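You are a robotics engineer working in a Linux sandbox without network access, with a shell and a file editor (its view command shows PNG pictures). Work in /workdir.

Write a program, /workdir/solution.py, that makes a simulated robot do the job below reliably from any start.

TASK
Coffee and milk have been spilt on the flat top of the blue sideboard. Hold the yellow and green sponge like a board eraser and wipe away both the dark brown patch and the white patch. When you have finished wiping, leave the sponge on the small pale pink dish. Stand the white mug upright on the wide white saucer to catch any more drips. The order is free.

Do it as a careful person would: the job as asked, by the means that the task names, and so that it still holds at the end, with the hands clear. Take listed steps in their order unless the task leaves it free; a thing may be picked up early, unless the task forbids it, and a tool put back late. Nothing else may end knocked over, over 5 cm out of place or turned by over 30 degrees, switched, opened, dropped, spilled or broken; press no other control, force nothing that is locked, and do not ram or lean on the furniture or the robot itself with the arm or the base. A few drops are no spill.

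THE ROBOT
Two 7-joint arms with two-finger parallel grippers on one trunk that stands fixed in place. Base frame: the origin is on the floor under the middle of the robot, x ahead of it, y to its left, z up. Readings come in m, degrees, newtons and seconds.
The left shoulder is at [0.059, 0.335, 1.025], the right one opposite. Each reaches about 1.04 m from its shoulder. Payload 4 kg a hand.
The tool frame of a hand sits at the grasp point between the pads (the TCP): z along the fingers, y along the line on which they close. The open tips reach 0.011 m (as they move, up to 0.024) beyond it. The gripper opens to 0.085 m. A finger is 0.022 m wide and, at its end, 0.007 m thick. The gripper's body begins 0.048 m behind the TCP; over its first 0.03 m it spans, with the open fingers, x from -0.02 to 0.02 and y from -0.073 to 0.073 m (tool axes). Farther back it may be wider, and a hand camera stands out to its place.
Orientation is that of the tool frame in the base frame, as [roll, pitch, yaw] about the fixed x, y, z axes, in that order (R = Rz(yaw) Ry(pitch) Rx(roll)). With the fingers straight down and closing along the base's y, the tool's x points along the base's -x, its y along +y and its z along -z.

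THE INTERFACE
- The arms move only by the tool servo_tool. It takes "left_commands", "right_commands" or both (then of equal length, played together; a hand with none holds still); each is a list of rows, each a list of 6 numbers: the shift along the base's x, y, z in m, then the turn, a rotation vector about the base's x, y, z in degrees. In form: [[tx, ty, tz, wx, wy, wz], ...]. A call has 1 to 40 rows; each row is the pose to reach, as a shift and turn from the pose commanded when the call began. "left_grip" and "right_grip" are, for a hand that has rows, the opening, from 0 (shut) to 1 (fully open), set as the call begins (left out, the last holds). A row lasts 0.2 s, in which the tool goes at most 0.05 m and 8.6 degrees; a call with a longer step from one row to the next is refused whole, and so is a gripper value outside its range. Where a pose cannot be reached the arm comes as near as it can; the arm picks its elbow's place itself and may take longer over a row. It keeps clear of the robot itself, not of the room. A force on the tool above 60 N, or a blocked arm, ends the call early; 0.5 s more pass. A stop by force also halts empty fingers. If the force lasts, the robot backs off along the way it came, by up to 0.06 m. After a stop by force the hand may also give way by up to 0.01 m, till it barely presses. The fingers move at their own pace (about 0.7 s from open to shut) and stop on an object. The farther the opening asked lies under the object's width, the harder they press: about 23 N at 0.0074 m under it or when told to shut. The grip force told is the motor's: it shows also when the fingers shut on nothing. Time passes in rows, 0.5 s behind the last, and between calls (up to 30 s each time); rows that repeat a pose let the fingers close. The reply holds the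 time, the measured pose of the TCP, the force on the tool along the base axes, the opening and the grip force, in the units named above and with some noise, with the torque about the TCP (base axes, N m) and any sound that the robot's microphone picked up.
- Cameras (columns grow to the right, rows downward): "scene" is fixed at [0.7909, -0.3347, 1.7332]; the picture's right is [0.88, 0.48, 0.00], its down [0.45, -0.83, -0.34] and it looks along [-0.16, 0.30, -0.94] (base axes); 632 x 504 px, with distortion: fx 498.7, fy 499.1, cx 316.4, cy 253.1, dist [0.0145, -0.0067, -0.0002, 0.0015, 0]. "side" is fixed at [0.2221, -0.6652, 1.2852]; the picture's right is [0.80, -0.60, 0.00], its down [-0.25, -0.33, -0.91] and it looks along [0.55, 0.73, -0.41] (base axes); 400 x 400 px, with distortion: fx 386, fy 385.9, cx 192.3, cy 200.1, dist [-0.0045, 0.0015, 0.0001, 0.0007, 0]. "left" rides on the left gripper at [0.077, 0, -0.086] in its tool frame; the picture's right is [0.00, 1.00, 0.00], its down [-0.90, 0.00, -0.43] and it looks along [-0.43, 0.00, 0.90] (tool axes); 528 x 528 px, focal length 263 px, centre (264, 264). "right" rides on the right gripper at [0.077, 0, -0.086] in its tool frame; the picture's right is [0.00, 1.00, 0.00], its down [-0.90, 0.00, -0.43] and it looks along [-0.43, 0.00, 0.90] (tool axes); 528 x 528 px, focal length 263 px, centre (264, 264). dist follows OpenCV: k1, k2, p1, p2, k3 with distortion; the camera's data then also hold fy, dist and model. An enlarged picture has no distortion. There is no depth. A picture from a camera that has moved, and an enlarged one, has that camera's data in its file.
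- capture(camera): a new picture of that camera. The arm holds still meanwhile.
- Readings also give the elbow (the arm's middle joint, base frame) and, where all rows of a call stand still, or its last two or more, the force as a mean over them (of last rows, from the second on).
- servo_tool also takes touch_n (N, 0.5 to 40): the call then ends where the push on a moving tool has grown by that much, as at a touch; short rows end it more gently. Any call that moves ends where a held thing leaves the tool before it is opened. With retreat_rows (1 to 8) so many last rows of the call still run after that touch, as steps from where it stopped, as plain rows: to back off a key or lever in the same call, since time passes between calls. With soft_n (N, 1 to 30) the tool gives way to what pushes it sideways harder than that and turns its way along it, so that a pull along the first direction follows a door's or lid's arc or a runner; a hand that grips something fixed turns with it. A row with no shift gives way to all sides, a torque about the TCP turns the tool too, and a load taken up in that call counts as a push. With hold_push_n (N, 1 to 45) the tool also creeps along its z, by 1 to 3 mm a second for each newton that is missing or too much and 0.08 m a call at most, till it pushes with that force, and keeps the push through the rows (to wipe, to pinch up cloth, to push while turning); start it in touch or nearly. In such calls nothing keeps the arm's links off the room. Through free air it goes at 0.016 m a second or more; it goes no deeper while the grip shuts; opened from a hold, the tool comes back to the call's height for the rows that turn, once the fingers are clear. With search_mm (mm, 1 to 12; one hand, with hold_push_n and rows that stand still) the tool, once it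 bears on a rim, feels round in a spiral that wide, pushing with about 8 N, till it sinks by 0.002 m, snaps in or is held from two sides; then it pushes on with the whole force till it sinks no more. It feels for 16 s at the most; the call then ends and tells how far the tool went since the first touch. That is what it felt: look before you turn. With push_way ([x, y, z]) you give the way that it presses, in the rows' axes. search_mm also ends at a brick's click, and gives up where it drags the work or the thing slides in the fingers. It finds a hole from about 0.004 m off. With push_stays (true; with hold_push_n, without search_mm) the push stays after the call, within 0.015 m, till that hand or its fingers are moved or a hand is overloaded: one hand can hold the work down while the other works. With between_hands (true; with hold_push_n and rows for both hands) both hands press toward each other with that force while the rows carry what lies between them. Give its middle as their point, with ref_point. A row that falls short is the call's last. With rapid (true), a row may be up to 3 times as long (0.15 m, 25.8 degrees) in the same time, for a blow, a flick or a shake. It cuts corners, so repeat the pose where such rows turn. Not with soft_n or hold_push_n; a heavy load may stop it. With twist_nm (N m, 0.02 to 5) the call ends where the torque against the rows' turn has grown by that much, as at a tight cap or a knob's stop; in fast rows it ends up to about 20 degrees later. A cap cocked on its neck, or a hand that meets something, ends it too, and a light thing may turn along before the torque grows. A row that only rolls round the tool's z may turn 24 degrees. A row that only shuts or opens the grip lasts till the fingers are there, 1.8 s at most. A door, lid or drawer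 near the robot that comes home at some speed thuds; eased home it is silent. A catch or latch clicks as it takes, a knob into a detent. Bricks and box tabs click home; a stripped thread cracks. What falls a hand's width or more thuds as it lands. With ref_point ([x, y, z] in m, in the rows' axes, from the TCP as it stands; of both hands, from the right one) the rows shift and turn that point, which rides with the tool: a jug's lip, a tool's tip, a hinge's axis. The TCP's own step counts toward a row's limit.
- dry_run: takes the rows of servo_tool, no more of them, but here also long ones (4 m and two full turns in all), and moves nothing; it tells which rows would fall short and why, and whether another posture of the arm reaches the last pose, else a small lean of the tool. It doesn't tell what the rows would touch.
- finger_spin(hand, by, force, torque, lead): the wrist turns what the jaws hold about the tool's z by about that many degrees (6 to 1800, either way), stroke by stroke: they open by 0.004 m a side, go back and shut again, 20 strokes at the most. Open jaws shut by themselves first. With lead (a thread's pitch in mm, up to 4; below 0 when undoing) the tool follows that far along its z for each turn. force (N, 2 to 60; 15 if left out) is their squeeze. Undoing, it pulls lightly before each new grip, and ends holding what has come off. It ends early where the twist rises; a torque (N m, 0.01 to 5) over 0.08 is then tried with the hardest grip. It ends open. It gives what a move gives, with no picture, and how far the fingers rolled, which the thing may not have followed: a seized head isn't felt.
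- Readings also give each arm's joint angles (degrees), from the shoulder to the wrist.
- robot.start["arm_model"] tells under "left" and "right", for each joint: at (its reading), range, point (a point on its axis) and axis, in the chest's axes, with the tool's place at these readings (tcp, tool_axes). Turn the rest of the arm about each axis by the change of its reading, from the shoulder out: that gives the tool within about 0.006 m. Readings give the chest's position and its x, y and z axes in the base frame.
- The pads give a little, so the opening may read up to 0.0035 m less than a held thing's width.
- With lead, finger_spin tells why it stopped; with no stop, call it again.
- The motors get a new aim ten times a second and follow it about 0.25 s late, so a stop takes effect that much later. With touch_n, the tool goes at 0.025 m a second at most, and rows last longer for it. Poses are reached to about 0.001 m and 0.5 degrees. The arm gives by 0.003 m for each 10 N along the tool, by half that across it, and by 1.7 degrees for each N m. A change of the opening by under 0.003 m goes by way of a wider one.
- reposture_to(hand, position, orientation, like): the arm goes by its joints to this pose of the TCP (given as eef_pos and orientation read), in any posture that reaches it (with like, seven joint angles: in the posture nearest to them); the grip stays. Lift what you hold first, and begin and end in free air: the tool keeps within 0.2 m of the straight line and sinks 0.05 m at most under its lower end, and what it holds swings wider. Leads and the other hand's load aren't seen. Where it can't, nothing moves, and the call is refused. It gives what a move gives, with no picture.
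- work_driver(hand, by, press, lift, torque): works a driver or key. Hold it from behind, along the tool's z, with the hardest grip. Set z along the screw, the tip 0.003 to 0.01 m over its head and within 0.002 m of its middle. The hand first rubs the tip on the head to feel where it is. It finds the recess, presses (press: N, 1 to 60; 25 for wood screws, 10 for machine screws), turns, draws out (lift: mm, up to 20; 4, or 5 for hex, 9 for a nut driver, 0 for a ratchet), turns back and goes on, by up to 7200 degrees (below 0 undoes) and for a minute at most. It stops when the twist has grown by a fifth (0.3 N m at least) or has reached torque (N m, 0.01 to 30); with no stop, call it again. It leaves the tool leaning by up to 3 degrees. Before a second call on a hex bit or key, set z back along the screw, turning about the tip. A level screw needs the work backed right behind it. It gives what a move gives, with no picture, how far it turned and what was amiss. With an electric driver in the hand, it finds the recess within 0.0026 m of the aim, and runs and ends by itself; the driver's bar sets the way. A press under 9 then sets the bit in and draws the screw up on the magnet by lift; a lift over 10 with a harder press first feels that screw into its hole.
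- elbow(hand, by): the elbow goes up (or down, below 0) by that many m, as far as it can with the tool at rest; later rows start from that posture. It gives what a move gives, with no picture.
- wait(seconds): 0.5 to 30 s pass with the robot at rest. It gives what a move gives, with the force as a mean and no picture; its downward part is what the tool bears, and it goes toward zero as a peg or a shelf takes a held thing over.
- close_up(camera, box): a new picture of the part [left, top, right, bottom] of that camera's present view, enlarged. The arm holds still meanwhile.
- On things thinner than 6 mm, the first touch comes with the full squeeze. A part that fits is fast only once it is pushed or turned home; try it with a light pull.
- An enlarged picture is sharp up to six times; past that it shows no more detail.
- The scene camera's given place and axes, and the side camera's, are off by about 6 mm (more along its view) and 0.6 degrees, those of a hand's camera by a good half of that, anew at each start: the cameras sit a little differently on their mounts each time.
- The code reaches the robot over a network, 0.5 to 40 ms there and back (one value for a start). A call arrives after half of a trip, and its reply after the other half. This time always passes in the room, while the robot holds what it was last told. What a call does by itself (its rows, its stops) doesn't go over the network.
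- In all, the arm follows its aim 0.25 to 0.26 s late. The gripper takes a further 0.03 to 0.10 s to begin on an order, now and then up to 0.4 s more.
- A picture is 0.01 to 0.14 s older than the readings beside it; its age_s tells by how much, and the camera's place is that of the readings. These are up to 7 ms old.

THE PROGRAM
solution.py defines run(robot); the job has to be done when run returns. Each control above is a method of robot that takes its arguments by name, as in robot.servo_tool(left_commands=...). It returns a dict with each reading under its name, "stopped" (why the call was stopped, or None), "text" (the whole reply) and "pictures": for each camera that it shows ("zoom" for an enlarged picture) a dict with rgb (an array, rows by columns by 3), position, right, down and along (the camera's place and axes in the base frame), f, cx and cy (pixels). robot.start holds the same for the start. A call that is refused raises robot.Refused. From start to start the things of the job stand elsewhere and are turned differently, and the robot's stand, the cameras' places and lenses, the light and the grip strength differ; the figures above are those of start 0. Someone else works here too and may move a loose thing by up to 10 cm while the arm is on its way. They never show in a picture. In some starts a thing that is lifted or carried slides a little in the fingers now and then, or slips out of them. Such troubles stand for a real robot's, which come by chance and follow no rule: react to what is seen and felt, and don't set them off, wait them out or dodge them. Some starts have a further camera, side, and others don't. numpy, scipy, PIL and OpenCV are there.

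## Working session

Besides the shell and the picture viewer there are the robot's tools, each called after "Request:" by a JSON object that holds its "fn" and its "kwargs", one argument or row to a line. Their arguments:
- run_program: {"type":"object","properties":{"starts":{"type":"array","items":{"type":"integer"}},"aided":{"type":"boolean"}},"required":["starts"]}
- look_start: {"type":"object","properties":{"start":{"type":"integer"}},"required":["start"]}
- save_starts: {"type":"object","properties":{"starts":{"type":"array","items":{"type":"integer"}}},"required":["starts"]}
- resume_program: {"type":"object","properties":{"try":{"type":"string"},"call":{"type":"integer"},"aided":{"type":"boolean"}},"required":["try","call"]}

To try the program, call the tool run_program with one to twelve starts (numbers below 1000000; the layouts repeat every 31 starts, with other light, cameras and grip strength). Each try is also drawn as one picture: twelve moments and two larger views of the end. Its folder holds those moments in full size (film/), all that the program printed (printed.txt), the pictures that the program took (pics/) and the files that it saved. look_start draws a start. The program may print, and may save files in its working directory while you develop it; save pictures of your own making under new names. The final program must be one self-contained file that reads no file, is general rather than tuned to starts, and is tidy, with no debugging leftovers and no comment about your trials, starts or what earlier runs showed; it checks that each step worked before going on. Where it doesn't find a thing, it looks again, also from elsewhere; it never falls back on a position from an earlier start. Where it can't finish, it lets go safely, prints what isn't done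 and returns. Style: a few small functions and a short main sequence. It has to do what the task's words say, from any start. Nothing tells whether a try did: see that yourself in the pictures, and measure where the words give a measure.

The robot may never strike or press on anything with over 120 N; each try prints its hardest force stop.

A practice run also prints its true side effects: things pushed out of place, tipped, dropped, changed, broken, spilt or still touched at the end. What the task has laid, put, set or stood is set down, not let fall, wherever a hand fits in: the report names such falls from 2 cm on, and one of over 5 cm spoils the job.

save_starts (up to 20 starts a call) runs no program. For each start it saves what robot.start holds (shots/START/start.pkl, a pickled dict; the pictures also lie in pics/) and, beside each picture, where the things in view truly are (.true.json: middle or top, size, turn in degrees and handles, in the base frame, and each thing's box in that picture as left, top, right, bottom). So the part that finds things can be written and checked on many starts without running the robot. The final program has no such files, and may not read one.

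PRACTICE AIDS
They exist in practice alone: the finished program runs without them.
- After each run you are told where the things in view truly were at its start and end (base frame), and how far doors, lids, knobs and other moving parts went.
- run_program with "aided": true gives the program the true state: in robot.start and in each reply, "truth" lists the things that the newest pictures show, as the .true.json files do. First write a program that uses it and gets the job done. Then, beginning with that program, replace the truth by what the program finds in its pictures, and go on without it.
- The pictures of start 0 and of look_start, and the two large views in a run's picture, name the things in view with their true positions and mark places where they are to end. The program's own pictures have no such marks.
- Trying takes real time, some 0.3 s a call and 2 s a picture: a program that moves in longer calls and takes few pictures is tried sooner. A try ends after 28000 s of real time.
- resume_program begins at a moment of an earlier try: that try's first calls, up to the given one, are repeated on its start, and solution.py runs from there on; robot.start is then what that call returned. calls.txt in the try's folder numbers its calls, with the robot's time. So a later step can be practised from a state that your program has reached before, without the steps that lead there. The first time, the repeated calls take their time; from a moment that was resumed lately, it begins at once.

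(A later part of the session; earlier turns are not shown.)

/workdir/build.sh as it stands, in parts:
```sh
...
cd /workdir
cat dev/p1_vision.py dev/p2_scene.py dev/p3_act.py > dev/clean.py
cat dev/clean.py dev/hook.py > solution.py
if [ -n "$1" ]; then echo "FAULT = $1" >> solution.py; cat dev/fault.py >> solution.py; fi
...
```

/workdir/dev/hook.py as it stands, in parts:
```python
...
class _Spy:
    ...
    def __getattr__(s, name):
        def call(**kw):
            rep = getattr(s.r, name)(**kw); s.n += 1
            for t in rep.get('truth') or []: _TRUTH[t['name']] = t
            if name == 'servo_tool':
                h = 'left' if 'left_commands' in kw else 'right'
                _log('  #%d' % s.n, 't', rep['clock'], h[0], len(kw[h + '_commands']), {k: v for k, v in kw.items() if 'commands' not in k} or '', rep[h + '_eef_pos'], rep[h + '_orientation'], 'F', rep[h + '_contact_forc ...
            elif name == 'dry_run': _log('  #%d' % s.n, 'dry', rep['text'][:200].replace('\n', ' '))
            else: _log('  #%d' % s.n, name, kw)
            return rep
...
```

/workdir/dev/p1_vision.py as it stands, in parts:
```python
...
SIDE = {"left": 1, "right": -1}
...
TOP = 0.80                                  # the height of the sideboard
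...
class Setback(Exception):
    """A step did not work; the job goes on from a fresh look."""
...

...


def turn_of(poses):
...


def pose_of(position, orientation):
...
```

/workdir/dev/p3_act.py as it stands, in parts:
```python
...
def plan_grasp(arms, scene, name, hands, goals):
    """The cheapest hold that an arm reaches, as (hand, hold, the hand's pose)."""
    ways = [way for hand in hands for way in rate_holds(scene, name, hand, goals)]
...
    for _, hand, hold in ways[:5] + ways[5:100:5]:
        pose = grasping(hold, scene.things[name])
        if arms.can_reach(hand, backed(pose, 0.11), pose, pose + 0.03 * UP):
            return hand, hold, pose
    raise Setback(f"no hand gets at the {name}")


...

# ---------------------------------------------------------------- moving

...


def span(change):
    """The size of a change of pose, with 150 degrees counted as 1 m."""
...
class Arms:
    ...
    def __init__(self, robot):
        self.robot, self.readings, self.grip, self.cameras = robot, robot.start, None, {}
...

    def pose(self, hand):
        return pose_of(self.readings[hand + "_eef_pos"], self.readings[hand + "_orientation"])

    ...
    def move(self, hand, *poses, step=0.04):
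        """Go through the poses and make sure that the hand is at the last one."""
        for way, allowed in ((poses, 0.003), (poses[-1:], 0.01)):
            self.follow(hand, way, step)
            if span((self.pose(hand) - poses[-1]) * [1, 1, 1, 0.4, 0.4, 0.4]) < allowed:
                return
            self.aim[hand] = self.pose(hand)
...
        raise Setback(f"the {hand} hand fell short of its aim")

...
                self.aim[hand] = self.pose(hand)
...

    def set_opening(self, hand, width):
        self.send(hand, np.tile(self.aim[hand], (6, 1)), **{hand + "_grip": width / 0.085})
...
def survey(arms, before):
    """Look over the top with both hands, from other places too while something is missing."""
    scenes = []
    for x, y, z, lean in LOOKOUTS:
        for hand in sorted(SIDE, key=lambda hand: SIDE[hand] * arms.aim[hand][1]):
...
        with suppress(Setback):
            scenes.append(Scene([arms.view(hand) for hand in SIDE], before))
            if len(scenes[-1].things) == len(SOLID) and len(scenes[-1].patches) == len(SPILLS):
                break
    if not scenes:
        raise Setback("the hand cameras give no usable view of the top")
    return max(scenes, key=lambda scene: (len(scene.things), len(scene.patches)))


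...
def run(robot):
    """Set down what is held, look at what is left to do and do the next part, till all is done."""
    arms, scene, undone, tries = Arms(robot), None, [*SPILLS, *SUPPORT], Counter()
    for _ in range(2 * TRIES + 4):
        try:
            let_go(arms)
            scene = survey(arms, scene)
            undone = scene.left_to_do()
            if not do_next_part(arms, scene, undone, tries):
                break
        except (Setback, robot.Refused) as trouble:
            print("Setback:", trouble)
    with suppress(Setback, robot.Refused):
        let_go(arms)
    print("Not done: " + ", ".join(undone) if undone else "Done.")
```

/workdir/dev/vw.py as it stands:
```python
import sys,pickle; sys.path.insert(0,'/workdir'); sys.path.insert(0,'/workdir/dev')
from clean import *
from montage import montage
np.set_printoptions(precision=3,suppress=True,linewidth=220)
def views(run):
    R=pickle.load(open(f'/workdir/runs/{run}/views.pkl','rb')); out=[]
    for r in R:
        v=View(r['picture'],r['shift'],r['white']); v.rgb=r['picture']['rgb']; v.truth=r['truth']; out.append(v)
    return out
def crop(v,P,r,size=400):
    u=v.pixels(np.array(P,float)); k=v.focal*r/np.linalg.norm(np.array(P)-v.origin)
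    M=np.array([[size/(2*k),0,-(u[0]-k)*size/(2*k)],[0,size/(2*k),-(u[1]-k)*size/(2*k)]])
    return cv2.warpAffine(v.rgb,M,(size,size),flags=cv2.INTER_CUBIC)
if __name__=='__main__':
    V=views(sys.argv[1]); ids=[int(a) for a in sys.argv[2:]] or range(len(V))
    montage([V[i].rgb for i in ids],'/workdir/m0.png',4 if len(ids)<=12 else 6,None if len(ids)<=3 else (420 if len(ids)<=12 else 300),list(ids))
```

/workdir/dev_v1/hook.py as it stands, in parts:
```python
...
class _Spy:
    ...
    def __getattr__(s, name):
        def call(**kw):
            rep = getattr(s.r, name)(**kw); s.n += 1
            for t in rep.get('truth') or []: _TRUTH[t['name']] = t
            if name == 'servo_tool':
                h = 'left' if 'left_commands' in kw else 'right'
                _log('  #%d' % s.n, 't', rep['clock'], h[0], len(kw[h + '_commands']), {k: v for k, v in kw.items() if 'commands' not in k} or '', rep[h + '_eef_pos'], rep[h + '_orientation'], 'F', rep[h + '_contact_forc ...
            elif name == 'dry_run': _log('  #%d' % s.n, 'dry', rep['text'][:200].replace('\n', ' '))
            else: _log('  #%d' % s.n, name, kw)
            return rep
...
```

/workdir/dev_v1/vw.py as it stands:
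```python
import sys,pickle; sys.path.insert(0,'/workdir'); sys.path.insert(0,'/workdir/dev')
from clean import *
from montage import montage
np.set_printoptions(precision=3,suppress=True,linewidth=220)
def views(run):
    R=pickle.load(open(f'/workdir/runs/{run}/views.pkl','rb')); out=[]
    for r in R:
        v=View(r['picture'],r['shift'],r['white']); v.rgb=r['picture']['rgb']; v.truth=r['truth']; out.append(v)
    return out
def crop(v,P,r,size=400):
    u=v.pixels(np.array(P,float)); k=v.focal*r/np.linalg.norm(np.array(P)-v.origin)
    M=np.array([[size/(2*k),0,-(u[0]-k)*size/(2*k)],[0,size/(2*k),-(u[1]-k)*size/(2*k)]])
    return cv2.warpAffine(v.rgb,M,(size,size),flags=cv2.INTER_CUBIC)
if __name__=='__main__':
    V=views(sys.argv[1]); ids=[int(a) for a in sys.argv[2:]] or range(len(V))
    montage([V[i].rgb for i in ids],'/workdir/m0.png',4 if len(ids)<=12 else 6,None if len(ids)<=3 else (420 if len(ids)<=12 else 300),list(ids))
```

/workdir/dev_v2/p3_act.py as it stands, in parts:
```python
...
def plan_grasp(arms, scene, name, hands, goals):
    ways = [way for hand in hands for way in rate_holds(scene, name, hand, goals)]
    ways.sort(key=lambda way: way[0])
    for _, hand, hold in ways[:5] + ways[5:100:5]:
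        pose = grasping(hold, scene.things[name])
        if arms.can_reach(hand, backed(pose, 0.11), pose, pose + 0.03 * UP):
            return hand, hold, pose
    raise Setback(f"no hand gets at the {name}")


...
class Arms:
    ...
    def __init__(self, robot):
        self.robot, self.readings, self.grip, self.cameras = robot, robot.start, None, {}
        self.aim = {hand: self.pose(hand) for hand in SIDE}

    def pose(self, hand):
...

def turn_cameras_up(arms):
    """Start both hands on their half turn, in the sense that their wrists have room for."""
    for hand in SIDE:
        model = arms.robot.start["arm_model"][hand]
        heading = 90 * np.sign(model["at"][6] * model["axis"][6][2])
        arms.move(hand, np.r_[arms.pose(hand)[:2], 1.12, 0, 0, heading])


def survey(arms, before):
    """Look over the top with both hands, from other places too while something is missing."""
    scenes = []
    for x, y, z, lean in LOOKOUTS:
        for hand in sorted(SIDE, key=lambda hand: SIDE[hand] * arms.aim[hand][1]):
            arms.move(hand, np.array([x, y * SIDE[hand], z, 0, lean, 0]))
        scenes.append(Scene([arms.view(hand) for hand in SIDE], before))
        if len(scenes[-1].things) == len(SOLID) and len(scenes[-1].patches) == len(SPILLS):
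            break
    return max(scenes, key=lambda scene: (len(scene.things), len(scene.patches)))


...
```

```bash
cd /workdir && python3 - <<'EOF'
def sub(path, pairs):
    s = open(path).read()
    for a, b in pairs:
        assert s.count(a) == 1, (path, a, s.count(a))
        s = s.replace(a, b)
    open(path, 'w').write(s)
sub('dev/p1_vision.py', [
('''def turn_of(poses):
    angles = poses[..., 3:] * [1, -1, 1] + [180, 0, 0]
    return Rotation.from_euler("xyz", angles, degrees=True).as_matrix()
''', '''def orientation_of(poses):
    return poses[..., 3:] * [1, -1, 1] + [180, 0, 0]


def turn_of(poses):
    return Rotation.from_euler("xyz", orientation_of(poses), degrees=True).as_matrix()
'''),
])
sub('dev/p3_act.py', [
('''    ways.sort(key=lambda way: way[0])
''', '''    ways.sort(key=lambda way: way[0] + 1.5 * arms.shortfalls[way[1]])
'''),
('''# ---------------------------------------------------------------- moving

''', '''# ---------------------------------------------------------------- moving

POSTURE = [0, 15, 0, 85, 0, 55, 0]      # joint angles that leave every joint room both ways


'''),
('''        self.aim = {hand: self.pose(hand) for hand in SIDE}
''', '''        self.aim, self.shortfalls = {hand: self.pose(hand) for hand in SIDE}, Counter()
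'''),
('''        raise Setback(f"the {hand} hand fell short of its aim")

''', '''        self.shortfalls[hand] += 1
        raise Setback(f"the {hand} hand fell short of its aim")

    def rise_to(self, hand, pose):
        """Go to a pose high above the top; a wound-up arm is unwound there, in free air."""
        if self.aim[hand][2] < TOP + 0.2:
            self.move(hand, pose)
        if abs(np.subtract(self.readings[hand + "_joint angles"], POSTURE)).max() > 100:
            with suppress(self.robot.Refused):
                self.readings = self.robot.reposture_to(hand=hand, position=pose[:3].tolist(), like=POSTURE,
                                                        orientation=orientation_of(pose).tolist())
                self.aim[hand] = self.pose(hand)
        self.move(hand, pose)

'''),
('''def turn_cameras_up(arms):
    """Start both hands on their half turn, in the sense that their wrists have room for."""
    for hand in SIDE:
        model = arms.robot.start["arm_model"][hand]
        heading = 90 * np.sign(model["at"][6] * model["axis"][6][2])
        arms.move(hand, np.r_[arms.pose(hand)[:2], 1.12, 0, 0, heading])


''', ''),
('''            arms.move(hand, np.array([x, y * SIDE[hand], z, 0, lean, 0]))
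''', '''            arms.rise_to(hand, np.array([x, y * SIDE[hand], z, 0, lean, 0]))
'''),
('''    with suppress(Setback, robot.Refused):
        turn_cameras_up(arms)
''', ''),
])
sub('dev/hook.py', [
("""rep[h + '_grip_force'], rep['stopped'] or '',""", """rep[h + '_grip_force'], 'q', [round(a) for a in rep[h + '_joint angles']], rep['stopped'] or '',"""),
])
EOF
./build.sh && awk 'length>110{print FILENAME": "FNR": "length}' dev/clean.py
```

```text
806 dev/clean.py
```

Request:
{"fn": "run_program", "kwargs": {
  "starts": [220,355,354,358,319,310,316,317,322,325,328,329],
  "aided": true
}}

```text
start 220: the program ran to its end; ended at 267 s after 124 calls; force stops 0; side effects: none; picture: runs/026_start220/film.png
truly, at the start (base frame, m): sponge middle [0.662, -0.221, 0.816]; shell dish middle [0.82, -0.238, 0.814], turned 36.0 degrees; white mug middle [0.831, 0.079, 0.849], turned -7.0 degrees; saucer middle [0.865, -0.066, 0.81], turned 173.0 degrees
truly, at the end (base frame, m): sponge middle [0.812, -0.238, 0.842]; shell dish middle [0.82, -0.238, 0.814], turned 36.0 degrees; white mug middle [0.872, -0.075, 0.855], turned -26.0 degrees; saucer middle [0.865, -0.066, 0.81], turned 173.0 degrees; tissue box middle [0.729, 0.351, 0.836], turned -72.0 degrees
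Setback: the mug is no longer where it was
Setback: the mug does not hang free in the fingers
Done.

start 355: the program ran to its end; ended at 173 s after 64 calls; force stops 0; side effects: none; picture: runs/026_start355/film.png
truly, at the start (base frame, m): sponge middle [0.653, -0.474, 0.816]; shell dish middle [0.657, -0.27, 0.814], turned -30.0 degrees; white mug middle [0.818, 0.088, 0.849], turned -154.0 degrees; saucer middle [0.849, -0.114, 0.81], turned -77.0 degrees
truly, at the end (base frame, m): sponge middle [0.65, -0.267, 0.842]; shell dish middle [0.657, -0.27, 0.814], turned -30.0 degrees; white mug middle [0.832, -0.117, 0.855], turned -169.0 degrees; saucer middle [0.849, -0.114, 0.81], turned -77.0 degrees; tissue box middle [0.729, 0.351, 0.836], turned -72.0 degrees
truly, parts that move: top wrapping sideboard drawer slides from 0 (shut) to 308 (open) mm: 0 at the start, 0 to 0 on the way, 0 at the end; right wrapping sideboard door turns from 0 (shut) to 108 (open) degrees: 0 at the start, 0 to 0 on the way, 0 at the end; middle wrapping sideboard drawer slides from 0 (shut) to 308 (open) mm: 0 at the start, 0 to 0 on the way, 0 at the end
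Done.

start 354: the program ran to its end; ended at 171 s after 64 calls; force stops 0; side effects: none; picture: runs/026_start354/film.png
truly, at the start (base frame, m): sponge middle [0.72, -0.362, 0.816]; shell dish middle [0.89, -0.302, 0.814], turned 28.0 degrees; white mug middle [0.929, 0.139, 0.849], turned -45.0 degrees; saucer middle [0.92, -0.034, 0.81], turned 3.0 degrees
truly, at the end (base frame, m): sponge middle [0.886, -0.306, 0.842]; shell dish middle [0.89, -0.302, 0.814], turned 28.0 degrees; white mug middle [0.933, -0.048, 0.855], turned -45.0 degrees; saucer middle [0.92, -0.034, 0.81], turned 3.0 degrees; tissue box middle [0.779, 0.401, 0.836], turned -72.0 degrees
truly, parts that move: top wrapping sideboard drawer slides from 0 (shut) to 308 (open) mm: 0 at the start, 0 to 0 on the way, 0 at the end; right wrapping sideboard door turns from 0 (shut) to 108 (open) degrees: 0 at the start, 0 to 0 on the way, 0 at the end
Done.

start 358: the program ran to its end; ended at 188 s after 78 calls; force stops 0; side effects: none; picture: runs/026_start358/film.png
truly, at the start (base frame, m): sponge middle [0.778, -0.454, 0.816]; shell dish middle [0.754, -0.256, 0.814], turned 28.0 degrees; white mug middle [0.911, 0.133, 0.849], turned 147.0 degrees; saucer middle [0.921, -0.117, 0.81], turned -96.0 degrees
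truly, at the end (base frame, m): sponge middle [0.75, -0.259, 0.842]; shell dish middle [0.754, -0.256, 0.814], turned 28.0 degrees; white mug middle [0.908, -0.106, 0.855], turned 148.0 degrees; saucer middle [0.921, -0.117, 0.81], turned -96.0 degrees; tissue box middle [0.779, 0.351, 0.836], turned -72.0 degrees
truly, parts that move: top wrapping sideboard drawer slides from 0 (shut) to 308 (open) mm: 0 at the start, 0 to 0 on the way, 0 at the end; right wrapping sideboard door turns from 0 (shut) to 108 (open) degrees: 0 at the start, 0 to 0 on the way, 0 at the end; middle wrapping sideboard drawer slides from 0 (shut) to 308 (open) mm: 0 at the start, 0 to 0 on the way, 0 at the end
Setback: the mug is no longer where it was
Done.

start 319: the program ran to its end; ended at 167 s after 65 calls; force stops 0; side effects: none; picture: runs/026_start319/film.png
truly, at the start (base frame, m): sponge middle [0.588, -0.314, 0.816]; shell dish middle [0.872, -0.34, 0.814], turned 19.0 degrees; white mug middle [0.904, 0.402, 0.849], turned 106.0 degrees; saucer middle [0.835, 0.142, 0.81], turned -126.0 degrees
truly, at the end (base frame, m): sponge middle [0.868, -0.343, 0.842]; shell dish middle [0.872, -0.34, 0.814], turned 19.0 degrees; white mug middle [0.833, 0.159, 0.855], turned 111.0 degrees; saucer middle [0.835, 0.142, 0.81], turned -126.0 degrees; tissue box middle [0.729, 0.451, 0.836], turned -72.0 degrees
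Done.

start 310: the program ran to its end; ended at 184 s after 68 calls; force stops 0; side effects: none; picture: runs/026_start310/film.png
truly, at the start (base frame, m): sponge middle [0.684, -0.175, 0.816]; shell dish middle [0.831, -0.313, 0.814], turned 166.0 degrees; white mug middle [0.842, 0.133, 0.849], turned 102.0 degrees; saucer middle [0.851, -0.111, 0.81], turned 156.0 degrees
truly, at the end (base frame, m): sponge middle [0.839, -0.314, 0.842]; shell dish middle [0.831, -0.313, 0.814], turned 166.0 degrees; white mug middle [0.861, -0.096, 0.855], turned 62.0 degrees; saucer middle [0.851, -0.111, 0.81], turned 156.0 degrees; tissue box middle [0.729, 0.401, 0.836], turned -72.0 degrees
Done.

start 316: the program ran to its end; ended at 174 s after 64 calls; force stops 0; side effects: none; picture: runs/026_start316/film.png
truly, at the start (base frame, m): sponge middle [0.752, -0.225, 0.816]; shell dish middle [0.823, -0.424, 0.814], turned -59.0 degrees; white mug middle [0.84, 0.16, 0.849], turned 109.0 degrees; saucer middle [0.924, -0.159, 0.81], turned -161.0 degrees
truly, at the end (base frame, m): sponge middle [0.817, -0.418, 0.842]; shell dish middle [0.823, -0.424, 0.814], turned -59.0 degrees; white mug middle [0.934, -0.145, 0.855], turned 59.0 degrees; saucer middle [0.924, -0.159, 0.81], turned -161.0 degrees; tissue box middle [0.779, 0.401, 0.836], turned -72.0 degrees
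truly, parts that move: top wrapping sideboard drawer slides from 0 (shut) to 308 (open) mm: 0 at the start, 0 to 0 on the way, 0 at the end; middle wrapping sideboard drawer slides from 0 (shut) to 308 (open) mm: 0 at the start, 0 to 0 on the way, 0 at the end
Done.

start 317: the program ran to its end; ended at 175 s after 68 calls; force stops 0; side effects: none; picture: runs/026_start317/film.png
truly, at the start (base frame, m): sponge middle [0.69, -0.251, 0.816]; shell dish middle [0.887, -0.227, 0.814], turned 79.0 degrees; white mug middle [0.815, 0.178, 0.849], turned 156.0 degrees; saucer middle [0.87, -0.009, 0.81], turned -37.0 degrees
truly, at the end (base frame, m): sponge middle [0.89, -0.233, 0.842]; shell dish middle [0.887, -0.227, 0.814], turned 79.0 degrees; white mug middle [0.857, 0.002, 0.855], turned 147.0 degrees; saucer middle [0.87, -0.009, 0.81], turned -37.0 degrees; tissue box middle [0.729, 0.451, 0.836], turned -72.0 degrees
Done.

start 322: the program ran to its end; ended at 174 s after 70 calls; force stops 0; side effects: none; picture: runs/026_start322/film.png
truly, at the start (base frame, m): sponge middle [0.694, -0.254, 0.816]; shell dish middle [0.945, -0.166, 0.814], turned -49.0 degrees; white mug middle [0.941, 0.173, 0.849], turned 164.0 degrees; saucer middle [0.918, 0.019, 0.81], turned -172.0 degrees
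truly, at the end (base frame, m): sponge middle [0.95, -0.162, 0.842]; shell dish middle [0.945, -0.166, 0.814], turned -49.0 degrees; white mug middle [0.907, 0.028, 0.855], turned 156.0 degrees; saucer middle [0.918, 0.019, 0.81], turned -172.0 degrees; tissue box middle [0.779, 0.401, 0.836], turned -72.0 degrees
truly, parts that move: top wrapping sideboard drawer slides from 0 (shut) to 308 (open) mm: 0 at the start, 0 to 0 on the way, 0 at the end; right wrapping sideboard door turns from 0 (shut) to 108 (open) degrees: 0 at the start, 0 to 0 on the way, 0 at the end; middle wrapping sideboard drawer slides from 0 (shut) to 308 (open) mm: 0 at the start, 0 to 0 on the way, 0 at the end
Done.

start 325: the program ran to its end; ended at 190 s after 76 calls; force stops 0; side effects: none; picture: runs/026_start325/film.png
truly, at the start (base frame, m): sponge middle [0.575, -0.158, 0.816]; shell dish middle [0.745, -0.439, 0.814], turned -155.0 degrees; white mug middle [0.889, 0.216, 0.849], turned 76.0 degrees; saucer middle [0.838, -0.057, 0.81], turned -82.0 degrees
truly, at the end (base frame, m): sponge middle [0.751, -0.437, 0.842]; shell dish middle [0.745, -0.439, 0.814], turned -155.0 degrees; white mug middle [0.857, -0.05, 0.855], turned 21.0 degrees; saucer middle [0.838, -0.057, 0.81], turned -82.0 degrees; tissue box middle [0.729, 0.401, 0.836], turned -72.0 degrees
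truly, parts that move: top wrapping sideboard drawer slides from 0 (shut) to 308 (open) mm: 0 at the start, 0 to 0 on the way, 0 at the end; middle wrapping sideboard drawer slides from 0 (shut) to 308 (open) mm: 0 at the start, 0 to 0 on the way, 0 at the end
Done.

start 328: the program ran to its end; ended at 170 s after 64 calls; force stops 0; side effects: none; picture: runs/026_start328/film.png
truly, at the start (base frame, m): sponge middle [0.65, -0.326, 0.816]; shell dish middle [0.842, -0.251, 0.814], turned 32.0 degrees; white mug middle [0.849, 0.111, 0.849], turned -11.0 degrees; saucer middle [0.83, -0.03, 0.81], turned 180.0 degrees
truly, at the end (base frame, m): sponge middle [0.837, -0.252, 0.842]; shell dish middle [0.842, -0.251, 0.814], turned 32.0 degrees; white mug middle [0.847, -0.039, 0.855], turned -25.0 degrees; saucer middle [0.83, -0.03, 0.81], turned 180.0 degrees; tissue box middle [0.729, 0.401, 0.836], turned -72.0 degrees
truly, parts that move: top wrapping sideboard drawer slides from 0 (shut) to 308 (open) mm: 0 at the start, 0 to 0 on the way, 0 at the end; right wrapping sideboard door turns from 0 (shut) to 108 (open) degrees: 0 at the start, 0 to 0 on the way, 0 at the end
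Done.

start 329: the program ran to its end; ended at 170 s after 63 calls; force stops 0; side effects: none; picture: runs/026_start329/film.png
truly, at the start (base frame, m): sponge middle [0.598, -0.187, 0.816]; shell dish middle [0.785, -0.241, 0.814], turned -3.0 degrees; white mug middle [0.901, 0.354, 0.849], turned 116.0 degrees; saucer middle [0.85, 0.084, 0.81], turned -167.0 degrees
truly, at the end (base frame, m): sponge middle [0.775, -0.241, 0.842]; shell dish middle [0.785, -0.241, 0.814], turned -3.0 degrees; white mug middle [0.844, 0.1, 0.855], turned 110.0 degrees; saucer middle [0.85, 0.084, 0.81], turned -167.0 degrees; tissue box middle [0.729, 0.402, 0.836], turned -72.0 degrees
truly, parts that move: top wrapping sideboard drawer slides from 0 (shut) to 308 (open) mm: 0 at the start, 0 to 0 on the way, 0 at the end; middle wrapping sideboard drawer slides from 0 (shut) to 308 (open) mm: 0 at the start, 0 to 0 on the way, 0 at the end
Done.
```

```bash
cd /workdir && python3 dev/summ.py 026 2>&1 | tail -40; ls runs | tail -15
```

```text
026_start220 mug 11(t3) sp 5 td 38 11 7 7 31 3 lift 0.906 0.906 0.862 0.862 0.877 0.906 grasp right,0.809,0.146,0.876,0,40,25. right,0.795,0.137,0.876,0,40,25. right,0.66,-0.222,0.832,0,20,-13.785 right,0.855,-0.067,0.882,0,35,0. dryfail 0 ['#26[-0.4, 0.4, 5.4]', '#27[1.6, 1.4, 8.3]']  ['the mug is no longer where it was', 'the mug does not hang free in the fingers']
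026_start310 mug 2(t0) sp 1 td 6 7 7 31 lift 0.914 0.862 0.862 0.877 grasp right,0.846,0.115,0.884,0,65,60. right,0.684,-0.176,0.832,0,30,96.171 dryfail 0   
026_start316 mug 3(t0) sp 2 td 6 6 6 30 lift 0.914 0.862 0.862 0.877 grasp right,0.845,0.142,0.884,0,70,60. right,0.75,-0.224,0.832,0,30,-40.014 dryfail 0   
026_start317 mug 3(t0) sp 4 td 6 8 9 33 lift 0.906 0.862 0.862 0.877 grasp left,0.831,0.171,0.876,0,40,-10. right,0.69,-0.25,0.832,0,35,-66.348 dryfail 0   
026_start319 mug 5(t0) sp 3 td 6 8 8 32 lift 0.918 0.862 0.862 0.877 grasp left,0.908,0.382,0.888,0,40,-15. right,0.587,-0.315,0.832,0,30,83.122 dryfail 0   
026_start322 mug 7(t0) sp 10 td 5 5 6 30 lift 0.914 0.862 0.862 0.877 grasp left,0.959,0.167,0.884,0,50,-10. right,0.692,-0.253,0.832,0,45,-14.852 dryfail 0   
026_start325 mug 1(t0) sp 1 td 6 6 5 29 lift 0.906 0.862 0.862 0.877 grasp left,0.883,0.197,0.876,0,40,25. right,0.574,-0.159,0.832,0,20,38.724 dryfail 0   
026_start328 mug 1(t0) sp 3 td 6 6 6 30 lift 0.921 0.862 0.862 0.877 grasp left,0.83,0.115,0.876,0,40,-15. right,0.649,-0.325,0.832,0,30,-84.999 dryfail 0   
026_start329 mug 2(t0) sp 3 td 6 6 6 30 lift 0.914 0.862 0.862 0.877 grasp left,0.908,0.337,0.884,0,40,-15. right,0.597,-0.186,0.832,0,20,-72.304 dryfail 0   
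026_start354 mug 1(t0) sp 2 td 6 7 7 32 lift 0.910 0.862 0.862 0.877 grasp left,0.915,0.152,0.88,0,55,-30. right,0.718,-0.361,0.832,0,40,-36.832 dryfail 0   
026_start355 mug 2(t0) sp 1 td 6 7 7 31 lift 0.906 0.877 0.862 0.877 grasp right,0.834,0.095,0.876,0,40,35. right,0.654,-0.474,0.832,0,20,-98.637 dryfail 0   
026_start358 mug 4(t0) sp 2 td 6 8 8 32 lift 0.918 0.877 0.862 0.877 grasp right,0.833,0.115,0.888,0,45,10. right,0.78,-0.455,0.832,0,30,-81.236 dryfail 0   ['the mug is no longer where it was']
025_start355
025_start356
025_start358
026_start220
026_start310
026_start316
026_start317
026_start319
026_start322
026_start325
026_start328
026_start329
026_start354
026_start355
026_start358
```

```bash
cd /workdir && cat build.sh && sed -n 1,420p dev/clean.py
```

```text
#!/bin/bash
cd /workdir
cat dev/p1_vision.py dev/p2_scene.py dev/p3_act.py > dev/clean.py
cat dev/clean.py dev/hook.py > solution.py
if [ -n "$1" ]; then echo "FAULT = $1" >> solution.py; cat dev/fault.py >> solution.py; fi
python3 -m py_compile solution.py && wc -l dev/clean.py
"""Stand the mug on the saucer, wipe both spills away and leave the sponge on the dish.

A thing's place is [x, y, z of its foot, yaw, tilt about x, tilt about y].
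A hand's pose is [x, y, z, twist, lean, heading]: the fingers lean from straight down toward
the heading, with the hand's camera on top. Lengths are in metres and angles in degrees.
"""
from collections import Counter, namedtuple
from contextlib import suppress

import cv2
import numpy as np
from scipy import ndimage
from scipy.optimize import least_squares
from scipy.spatial.transform import Rotation

SIDE = {"left": 1, "right": -1}
OTHER = {"left": "right", "right": "left"}
SPILLS = ("coffee", "milk")
SUPPORT = {"mug": "saucer", "sponge": "dish"}
SEAT = {"mug": 0.006, "sponge": 0.026}      # how high its support holds a thing above the top
SLACK = {"mug": 0.008, "sponge": 0.018}     # how far from its support's middle it may end
TOP = 0.80                                  # the height of the sideboard
CLUTTER_HEIGHT = 0.075                      # the height allowed for whatever else stands on it
CELL = 0.0025                               # the grain of the map of the top
MIDDLE = np.array([0.72, 0])                # where both hands reach well
UP = np.array([0, 0, 1.0, 0, 0, 0])


class Setback(Exception):
    """A step did not work; the job goes on from a fresh look."""


# ---------------------------------------------------------------- shapes

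def grid(*axes):
    """All combinations of the values, one to a row."""
    return np.stack(np.meshgrid(*axes, indexing="ij"), -1).reshape(-1, len(axes)).astype(float)


def ring(radius, z, count=36, start=0, end=360):
    angles = np.radians(np.linspace(start, end, count + 1))
    return np.c_[radius * np.cos(angles), radius * np.sin(angles), np.full(count + 1, z)]


def edges(*lines):
    """Cut lines into short pieces. Seen in a picture, the brighter side lies to their left."""
    return np.concatenate([np.stack([line[:-1], line[1:]], 1) for line in lines])


def mirrored(pieces):
    return np.concatenate([pieces, (pieces * [1, -1, 1])[:, ::-1]])


def tilt_of(places):
    return Rotation.from_rotvec(places[..., [4, 5, 3]] * [1, 1, 0], degrees=True)


def placed(points, places):
    """Points of a thing in the base frame, once for each of its places."""
    places = np.atleast_2d(places).astype(float)
    turns = tilt_of(places) * Rotation.from_rotvec(places[:, 3:4] * [0, 0, 1], degrees=True)
    moved = points.reshape(-1, 3) @ turns.inv().as_matrix() + places[:, None, :3]
    return moved.reshape(-1, *points.shape)


def bearing(way):
    return np.degrees(np.arctan2(way[..., 1], way[..., 0]))


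def distance(a, b):
    return np.linalg.norm(a[..., :2] - b[..., :2], axis=-1)


def largest(mask):
    blobs, _ = ndimage.label(mask)
    return mask & (blobs == np.bincount(blobs[mask], minlength=1).argmax())


def boxed(mask):
    """The smallest rectangle round the largest blob, filled."""
    cells = np.argwhere(largest(mask))[:, ::-1].astype(np.int32)
    corners = np.rint(cv2.boxPoints(cv2.minAreaRect(cells))).astype(np.int32)
    return cv2.fillConvexPoly(np.zeros(mask.shape, np.uint8), corners, int(mask.any())) > 0


def orientation_of(poses):
    return poses[..., 3:] * [1, -1, 1] + [180, 0, 0]


def turn_of(poses):
    return Rotation.from_euler("xyz", orientation_of(poses), degrees=True).as_matrix()


def pose_of(position, orientation):
    roll, pitch, yaw = np.transpose(orientation)
    return np.concatenate([position, np.transpose([roll % 360 - 180, -pitch, yaw])], -1)


MAP = np.dstack(np.meshgrid(np.arange(0.4, 1.1, CELL), np.arange(-0.85, 0.85, CELL), TOP, indexing="ij"))
YAWS = np.arange(0, 360, 3)

# The things in their own axes. SOLID: points all round them. OUTLINE: the edges that a camera
# sees from -x. CORE: points that lie well within them.
HANDLE_RADIUS = 0.0055
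HANDLE = np.array([[44, 0, 83], [51, 0, 83], [58, 0, 83], [64, 0, 82], [69, 0, 77], [70, 0, 69],
                   [70, 0, 60], [70, 0, 51], [70, 0, 42], [67, 0, 34], [59, 0, 29], [51, 0, 27],
                   [44, 0, 26]]) / 1000
HANDLE_SKIN = np.concatenate([HANDLE + HANDLE_RADIUS * way for way in np.r_[np.eye(3), -np.eye(3)]])
SPONGE_RIM = np.concatenate([ring(0.006, 0, 3, a, a + 90) + [x, y, 0] for a, x, y in (
    (0, 0.039, 0.024), (90, -0.039, 0.024), (180, -0.039, -0.024), (270, 0.039, -0.024))])
SOLID = {
    "mug": np.concatenate([ring(0.039, z, 20) for z in (0, 0.035, 0.07, 0.097)] + [HANDLE_SKIN]),
    "saucer": np.r_[ring(0.076, 0.02), ring(0.07, 0.01), ring(0.04, 0.008, 12)],
    "dish": np.r_[ring(0.047, 0.027, 24), ring(0.061, 0.018, 24), ring(0.03, 0, 12)],
    "sponge": grid(np.linspace(-0.045, 0.045, 7), np.linspace(-0.03, 0.03, 5), [0, 0.032]),
}
OUTLINE = {
    "mug": np.r_[edges(ring(0.039, 0.097, 24), ring(0.035, 0.097, 24)[::-1],
                       ring(0.0365, 0.003, 12, 100, 260)),
                 mirrored(edges(np.linspace([-0.005, 0.039, 0.087], [-0.005, 0.039, 0.01], 9)))],
    "saucer": edges(ring(0.075, 0.017, 48)),
    "dish": edges(ring(0.0462, 0.021, 48)),
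}
CORE = {"mug": np.r_[ring(0.028, 0.01, 4), ring(0.028, 0.097, 4)],
        "saucer": ring(0.062, 0.017, 8), "dish": ring(0.039, 0.021, 16)}

# The edges of the open pads in tool axes.
PADS = mirrored(edges(*[np.linspace(a, b, count) / 1000 for a, b, count in (
    ([11, 43.7, 8], [11, 43.7, -26.5], 9), ([11, 48.8, -26.5], [11, 48.8, 2], 7),
    ([11, 43.7, -26.5], [11, 48.8, -26.5], 5), ([-11, 42.5, -26.5], [-11, 42.5, 8], 9),
    ([-8, 42.5, 11], [8, 42.5, 11], 7))]))


# ---------------------------------------------------------------- seeing

GOOD_MATCH = {"mug": 0.36, "saucer": 0.45, "dish": 0.3, "sponge": 0.6}      # below: not found
LEVEL_MATCH = {"mug": 0.45, "sponge": 0.73}                                 # below: it may lean


class View:
    """A hand camera's picture, with the camera's mounting error and colour cast taken out."""

    def __init__(self, picture, shift=0.0, white=0.0):
        self.origin = picture["position"] + shift
        self.axes = np.array([picture["right"], picture["down"], picture["along"]])
        self.focal = picture["f"]
        self.centre = np.array([picture["cx"], picture["cy"]]) - 0.5
        self.log = np.log(picture["rgb"].astype(np.float32) + 20)
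        self.colour = cv2.GaussianBlur(self.log, (0, 0), 0.8) - white
        self.blueness = self.colour[..., 2] - self.colour[..., 0]
        self.blue = self.blueness > 0.24
        self.pink = (self.colour[..., 0] - self.colour[..., 1] > 0.027) & (self.blueness > -0.12)
        self.clear = np.zeros(self.blue.shape, bool)    # what the fingers leave free
        self.clear[2:285, 2:-2] = self.clear[285:405, 200:328] = True

    def pixels(self, points):
        local = (points - self.origin) @ self.axes.T
        return self.centre + self.focal * local[..., :2] / np.maximum(local[..., 2:], 1e-3)

    def raised(self, points, height):
        """Where the lines of sight to the points pass so much higher."""
        sight = self.origin - points
        return points + sight * (height / sight[..., 2])[..., None]

    def at(self, image, points):
        """The image's values where the points are seen."""
        column, row = np.moveaxis(np.rint(self.pixels(points)).astype(int), -1, 0)
        return image[row.clip(0, image.shape[0] - 1), column.clip(0, image.shape[1] - 1)]

    def edge_match(self, pieces, blur=1, channel=0):
        """From -1 to 1 for each piece: how clearly the picture shows it as an edge."""
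        smooth = cv2.GaussianBlur(self.log[..., channel], (0, 0), blur)
        slope = np.dstack(np.gradient(smooth)) * blur
        slope /= np.linalg.norm(slope, axis=2, keepdims=True) + 0.05
        slope[[0, -1]] = slope[:, [0, -1]] = 0
        slope = self.at(slope, pieces.mean(-2))
        way = self.pixels(pieces[..., 1, :]) - self.pixels(pieces[..., 0, :])
        across = slope[..., 1] * way[..., 1] - slope[..., 0] * way[..., 0]
        return across / (np.linalg.norm(way, axis=-1) + 1e-9)

    def silhouette(self, points, margin=0):
        mask = np.zeros(self.blue.shape, np.uint8)
        hull = cv2.convexHull(self.pixels(points).clip(-2000, 2000).astype(np.int32))
        cv2.fillConvexPoly(mask, hull, 1)
        return cv2.dilate(mask, np.ones((2 * margin + 1,) * 2, np.uint8)) > 0


def calibrate(picture, pose):
    """The camera's mounting error in tool axes, from the open pads, and its reading of white."""
    view, shift = View(picture), np.zeros(3)
    for step, count, blur in ((0.0012, 10, 2), (0.00025, 5, 1)):
        shifts = shift + grid(*[np.arange(-count, count + 1) * step] * 3)
        pads = (PADS - shifts[:, None, None]) @ turn_of(pose).T + pose[:3]
        match = view.edge_match(pads, blur, channel=2).mean(1)
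        shift = shifts[match.argmax()]
    if match.max() < 0.55:
        raise Setback("a hand camera does not show its own fingers clearly")
    upper = view.colour[:285].reshape(-1, 3)
    return shift, np.median(upper[upper[:, 0] > np.percentile(upper[:, 0], 85)], 0)


def best_fit(view, name, places, shown, blur):
    """The one of the places where a round thing's outline fits best, and how well."""
    places[:, 3] = bearing(places[:, :3] - view.origin)
    pieces = placed(OUTLINE[name], places)
    seen = view.at(shown, pieces.mean(2))
    if name == "mug":
        depth = 0.097 - OUTLINE[name][..., 2].mean(1)
        rims = placed(0.097 * UP[None, :3], places)
        seen &= (depth < 0.001) | (distance(view.raised(pieces.mean(2), depth), rims) > 0.04)
    match = (seen * view.edge_match(pieces, blur)).sum(1)
    match /= np.maximum(seen.sum(1), 0.6 * seen.shape[1])
    return places[match.argmax()], match.max()


def leaning_on(saucer, spots):
    """Places of a mug that leans inward on the saucer's slope or outward from its rim."""
    spots = spots[distance(spots, saucer) < 0.115]
    outward, tilt = np.radians(grid(bearing(spots - saucer), np.arange(-12, 37, 6))).T
    places = np.repeat(spots, len(tilt) // max(len(spots), 1), 0)
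    places[:, 2] = TOP + 0.002 + 0.036 * abs(np.sin(tilt))
    places[:, 4:] = np.degrees(tilt * [-np.sin(outward), np.cos(outward)]).T
    return places


def find_round(view, name, places, shown, leaning):
    """Search the places for a round thing, then refine; a leaning mug is swung about its rim."""
    places = places[view.at(view.clear & ~view.blue, places[:, :3] + [0, 0, 0.02])]
    core = placed(CORE[name], places)
    pink = view.at(shown & view.pink, core).sum(1) > view.at(shown & ~view.pink, core).sum(1)
    places = places[~view.at(view.blue, core).any(1) & (pink == (name == "dish"))]
    if not len(places):
        return None, 0
    place, _ = best_fit(view, name, places, shown, 2)
    steps = np.arange(-4, 5)
    if leaning:
        swings = grid(steps * 0.0015, steps * 0.0015, [0], [0], steps * 2, steps * 2)
        swings[:, :2] -= tilt_of(swings).apply(0.097 * UP[:3])[:, :2]
        place, _ = best_fit(view, name, place + swings, shown, 1.5)
    return best_fit(view, name, place + grid(steps * 0.0007, steps * 0.0007, *[[0]] * 4), shown, 1)


def handle_match(view, mug):
    """For each of the YAWS, how much the picture speaks for the handle pointing that way."""
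    middle = placed(edges(HANDLE), grid(*mug[:3, None], YAWS, *mug[4:, None]))
    points = middle.mean(2)
    aside = np.cross(middle[:, :, 1] - middle[:, :, 0], points - view.origin)[:, :, None]
    aside *= HANDLE_RADIUS / np.linalg.norm(aside, axis=-1, keepdims=True)
    match = np.minimum(abs(view.edge_match(middle + aside)), abs(view.edge_match(middle - aside)))
    body = view.silhouette(placed(np.r_[ring(0.04, 0), ring(0.04, 0.097)], mug)[0])
    hidden = view.at(body, points) & (distance(points, view.origin) > distance(mug, view.origin))
    shown = ~hidden & view.at(view.clear, points)
    return (shown * np.where(view.at(view.blue, points), -1, match - 0.1)).sum(1)


def find_sponge(view, leaning):
    """The place of a block whose silhouette fits the green and yellow blob, and how well."""
    red, green, blue = np.moveaxis(view.colour, -1, 0)
    mask = (green - blue > 0.17) & ((green - red > 0.1) | (green - blue > 0.3) & (red > -0.85))
    pixels = np.argwhere(largest(ndimage.binary_closing(mask, iterations=2)))[:, ::-1]
    if len(pixels) < 200:
        return None, 0
    ray = np.r_[(pixels.mean(0) - view.centre) / view.focal, 1] @ view.axes
    middle = view.origin + ray * (TOP + 0.025 - view.origin[2]) / ray[2]
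    ways = ring(1, 0, 24)[:, :2].T
    extent = (pixels @ ways).max(0)
    block = np.r_[SPONGE_RIM + [0, 0, 0.002], SPONGE_RIM + [0, 0, 0.031]]
    free = np.array([0.001, 0.001, 0.001, 1, leaning, leaning])

    def misfit(values):
        return (view.pixels(placed(block, values * free)[0]) @ ways).max(0) - extent

    guesses = grid(*middle[:2, None] * 1000, [TOP * 1000], [-60, 0, 60], *[[-15, 15][:1 + leaning]] * 2)
    fit = min((least_squares(misfit, guess, max_nfev=30) for guess in guesses), key=lambda fit: fit.cost)
    error = fit.fun.std() * np.linalg.norm(middle - view.origin) / view.focal
    place = fit.x * free
    return place, (-0.025 < place[2] - TOP < 0.055) * (1 - error / 0.0036)


class Scene:
    """What the views show: the top, the wall, the things of the job, the patches and clutter.

    From the scene before it keeps the patches, and a saucer or dish that its load now covers.
    """

    def __init__(self, views, before=None):
        self.views, self.things, self.patches = views, {}, {}
        self.clutter, self.handle_votes = np.zeros((0, 3)), 0
        blue = np.any([view.at(view.blue & view.clear, MAP) for view in views], 0)
        top = boxed(ndimage.binary_opening(blue, iterations=3))
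        if top.sum() * CELL ** 2 < 0.15:
            raise Setback("the blue top is not in view")
        self.wall = MAP[top][:, 0].max() - 0.005
        self.inset = ndimage.distance_transform_edt(top) * CELL
        if before:
            self.things = {name: place for name, place in before.things.items() if name not in SUPPORT}
        seen = [name for name in ("sponge", "saucer", "mug", "dish") if self.locate(name, views)]
        for name, support in SUPPORT.items():
            if support not in seen and self.offset(name) > 0.12:
                self.things.pop(support, None)
        self.sort_rest(~blue & (self.inset > 0.015))
        self.patches.update(before.patches if before else {})

    def shown(self, view, names=SOLID, margin=3):
        """The part of the picture that neither the fingers nor the named things cover."""
        covers = [view.silhouette(placed(SOLID[name], place)[0], margin)
                  for name, place in self.things.items() if name in names]
        return view.clear & ~np.any(covers, 0)

    def seat(self, name):
        return np.r_[self.things[SUPPORT[name]][:2], TOP + SEAT[name]]

    def offset(self, name):
        """How far the mug or the sponge is from its seat."""
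        known = name in self.things and SUPPORT[name] in self.things
        return np.linalg.norm(self.things[name][:3] - self.seat(name)) if known else np.inf

    def obstacles(self, but):
        solids = [placed(SOLID[name], place)[0] for name, place in self.things.items() if name != but]
        return np.concatenate(solids + [self.clutter])

    def sightings(self, name, views, spots, leaning):
        """(match, view, place) for each view that shows the thing at one of the spots."""
        if name == "mug" and "saucer" in self.things:
            spots = spots + np.outer(distance(spots, self.things["saucer"]) < 0.04, SEAT[name] * UP)
            spots = leaning_on(self.things["saucer"], spots) if leaning else spots
        for view in views if len(spots) else ():
            if name == "sponge":
                place, match = find_sponge(view, leaning)
            else:
                shown = self.shown(view, set(SUPPORT) - {name}, 2)
                place, match = find_round(view, name, spots, shown, leaning)
            if match > GOOD_MATCH[name] and distance(spots, place).min() < 0.015:
                yield match, view, place

    def locate(self, name, views, within=None):
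        """Find a thing, anywhere or near its last place; tell whether it was found."""
        spots = np.pad(MAP[self.inset > 0], ((0, 0), (0, 3)))
        if within:
            spots = spots[distance(spots, self.things[name]) < within]
        found = list(self.sightings(name, views, spots, False))
        if name in LEVEL_MATCH and all(match < LEVEL_MATCH[name] for match, _, _ in found):
            found = list(self.sightings(name, views, spots, True)) or found
        if not found:
            return False
        matches, views, places = map(np.array, zip(*found))
        weights = matches ** 2 / [np.linalg.norm(p[:3] - v.origin) for v, p in zip(views, places)]
        best = places[weights.argmax()].copy()
        agree = distance(places, best) < 0.02
        best[:3] = np.average(places, 0, weights * agree)[:3]
        if name == "mug":
            self.handle_votes += sum(map(handle_match, views[agree], places[agree]))
            best[3] = YAWS[self.handle_votes.argmax()]
        elif name == "sponge" and not best[4:].any():
            best[2] = TOP + SEAT[name] * (best[2] > TOP + SEAT[name] / 2)
        self.things[name] = best
        return True

    def sort_rest(self, odd):
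        """Sort what is neither blue nor a known thing: large is clutter, small is a patch."""
        shown = [(view, self.shown(view)) for view in self.views]
        odd &= np.any([view.at(mask, MAP) for view, mask in shown], 0)
        pale = np.any([view.at(mask & (view.colour[..., 0] > -0.6), MAP) for view, mask in shown], 0)
        lids = MAP + [0, 0, CLUTTER_HEIGHT]
        tall = np.any([view.at(mask & ~view.blue, lids) for view, mask in shown], 0)
        blobs, count = ndimage.label(ndimage.binary_opening(odd, iterations=2))
        for blob in sorted((blobs == label + 1 for label in range(count)), key=np.sum):
            area = blob.sum() * CELL ** 2
            if area > 0.007:
                box = boxed(blob & tall)
                rim = lids[box & ~ndimage.binary_erosion(box)][::3]
                lid = lids[::8, ::8][box[::8, ::8]]
                self.clutter = np.r_[self.clutter, lid, rim, rim - [0, 0, 0.04]]
            elif area > 0.0005:
                self.patches["milk" if pale[blob].mean() > 0.5 else "coffee"] = MAP[blob]

    def is_stained(self, patch, view):
        """Whether any of the patch looks less blue than the top around it, even as a thin film."""
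        shown = self.shown(view)
        around = MAP[distance(MAP, patch.mean(0)) < 0.085]
        clean = view.at(view.blueness, around)[view.at(shown & view.blue, around)]
        limit = 0.89 * np.median(clean) if len(clean) else 0
        return view.at(shown & (view.blueness < limit), patch).sum() > 12

    def is_wiped(self, name):
        patch = self.patches.get(name)
        return patch is not None and not any(self.is_stained(patch, view) for view in self.views)

    def left_to_do(self):
        """The names of what is not yet as the job wants it."""
        return ([name for name in SPILLS if not self.is_wiped(name)]
                + [name for name in SUPPORT if self.offset(name) > SLACK[name]])


# ---------------------------------------------------------------- planning

# Boxes as two corners: HAND in tool axes from the finger to the wrist, BULK in a load's own axes.
HAND = np.array([[[-11, 42.5, -30], [11, 55, 12]], [[-20, 44, -60], [20, 75, -25]],
                 [[-20, 32, -60], [20, 75, -36]], [[-20, -75, -100], [20, 75, -47]],
                 [[-38, -38, -100], [38, 38, -78]], [[-56, -20, -150], [98, 20, -85]],
                 [[-47, -47, -350], [47, 47, -100]]]) / 1000
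BULK = {"mug": np.array([[[-39, -18, 0], [39, 18, 97]], [[-18, -39, 0], [18, 39, 97]],
                         [[-31, -31, 0], [31, 31, 97]], [[39, -6, 20], [76, 6, 89]]]) / 1000,
        "sponge": np.array([[[-48, -36, -6], [48, 36, 50]]]) / 1000}
HEADINGS = np.arange(-90, 91, 5)
LEANS = {"mug": np.arange(10, 76, 5), "sponge": np.arange(0, 51, 5)}
HOLD = {"mug": 0.076, "sponge": 0.032}      # the grasp point's height above the thing's foot
SQUEEZE = {"mug": 0.066, "sponge": 0.041}   # the opening that holds the thing firmly
LEVER = {"mug": 0.783, "sponge": 0.85}      # the longest lever at which the shoulder lifts the thing
PALM = 0.042                                # how far behind the grasp point the mug's rim may reach
Grip = namedtuple("Grip", "hand name height lean yaw")


def gap(poses, boxes, obstacles, wall, floor=TOP):
    """For each pose, the least gap from its boxes (mirrored in y) to obstacles, wall and floor."""
    turns = turn_of(poses)
    local = (obstacles - poses[:, None, :3]) @ turns
    local[..., 1] = abs(local[..., 1])
    gaps = [np.maximum(low - local, local - high).max(2).min(1) for low, high in boxes]
    corners = np.concatenate([grid(*box.T) for box in boxes])
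```

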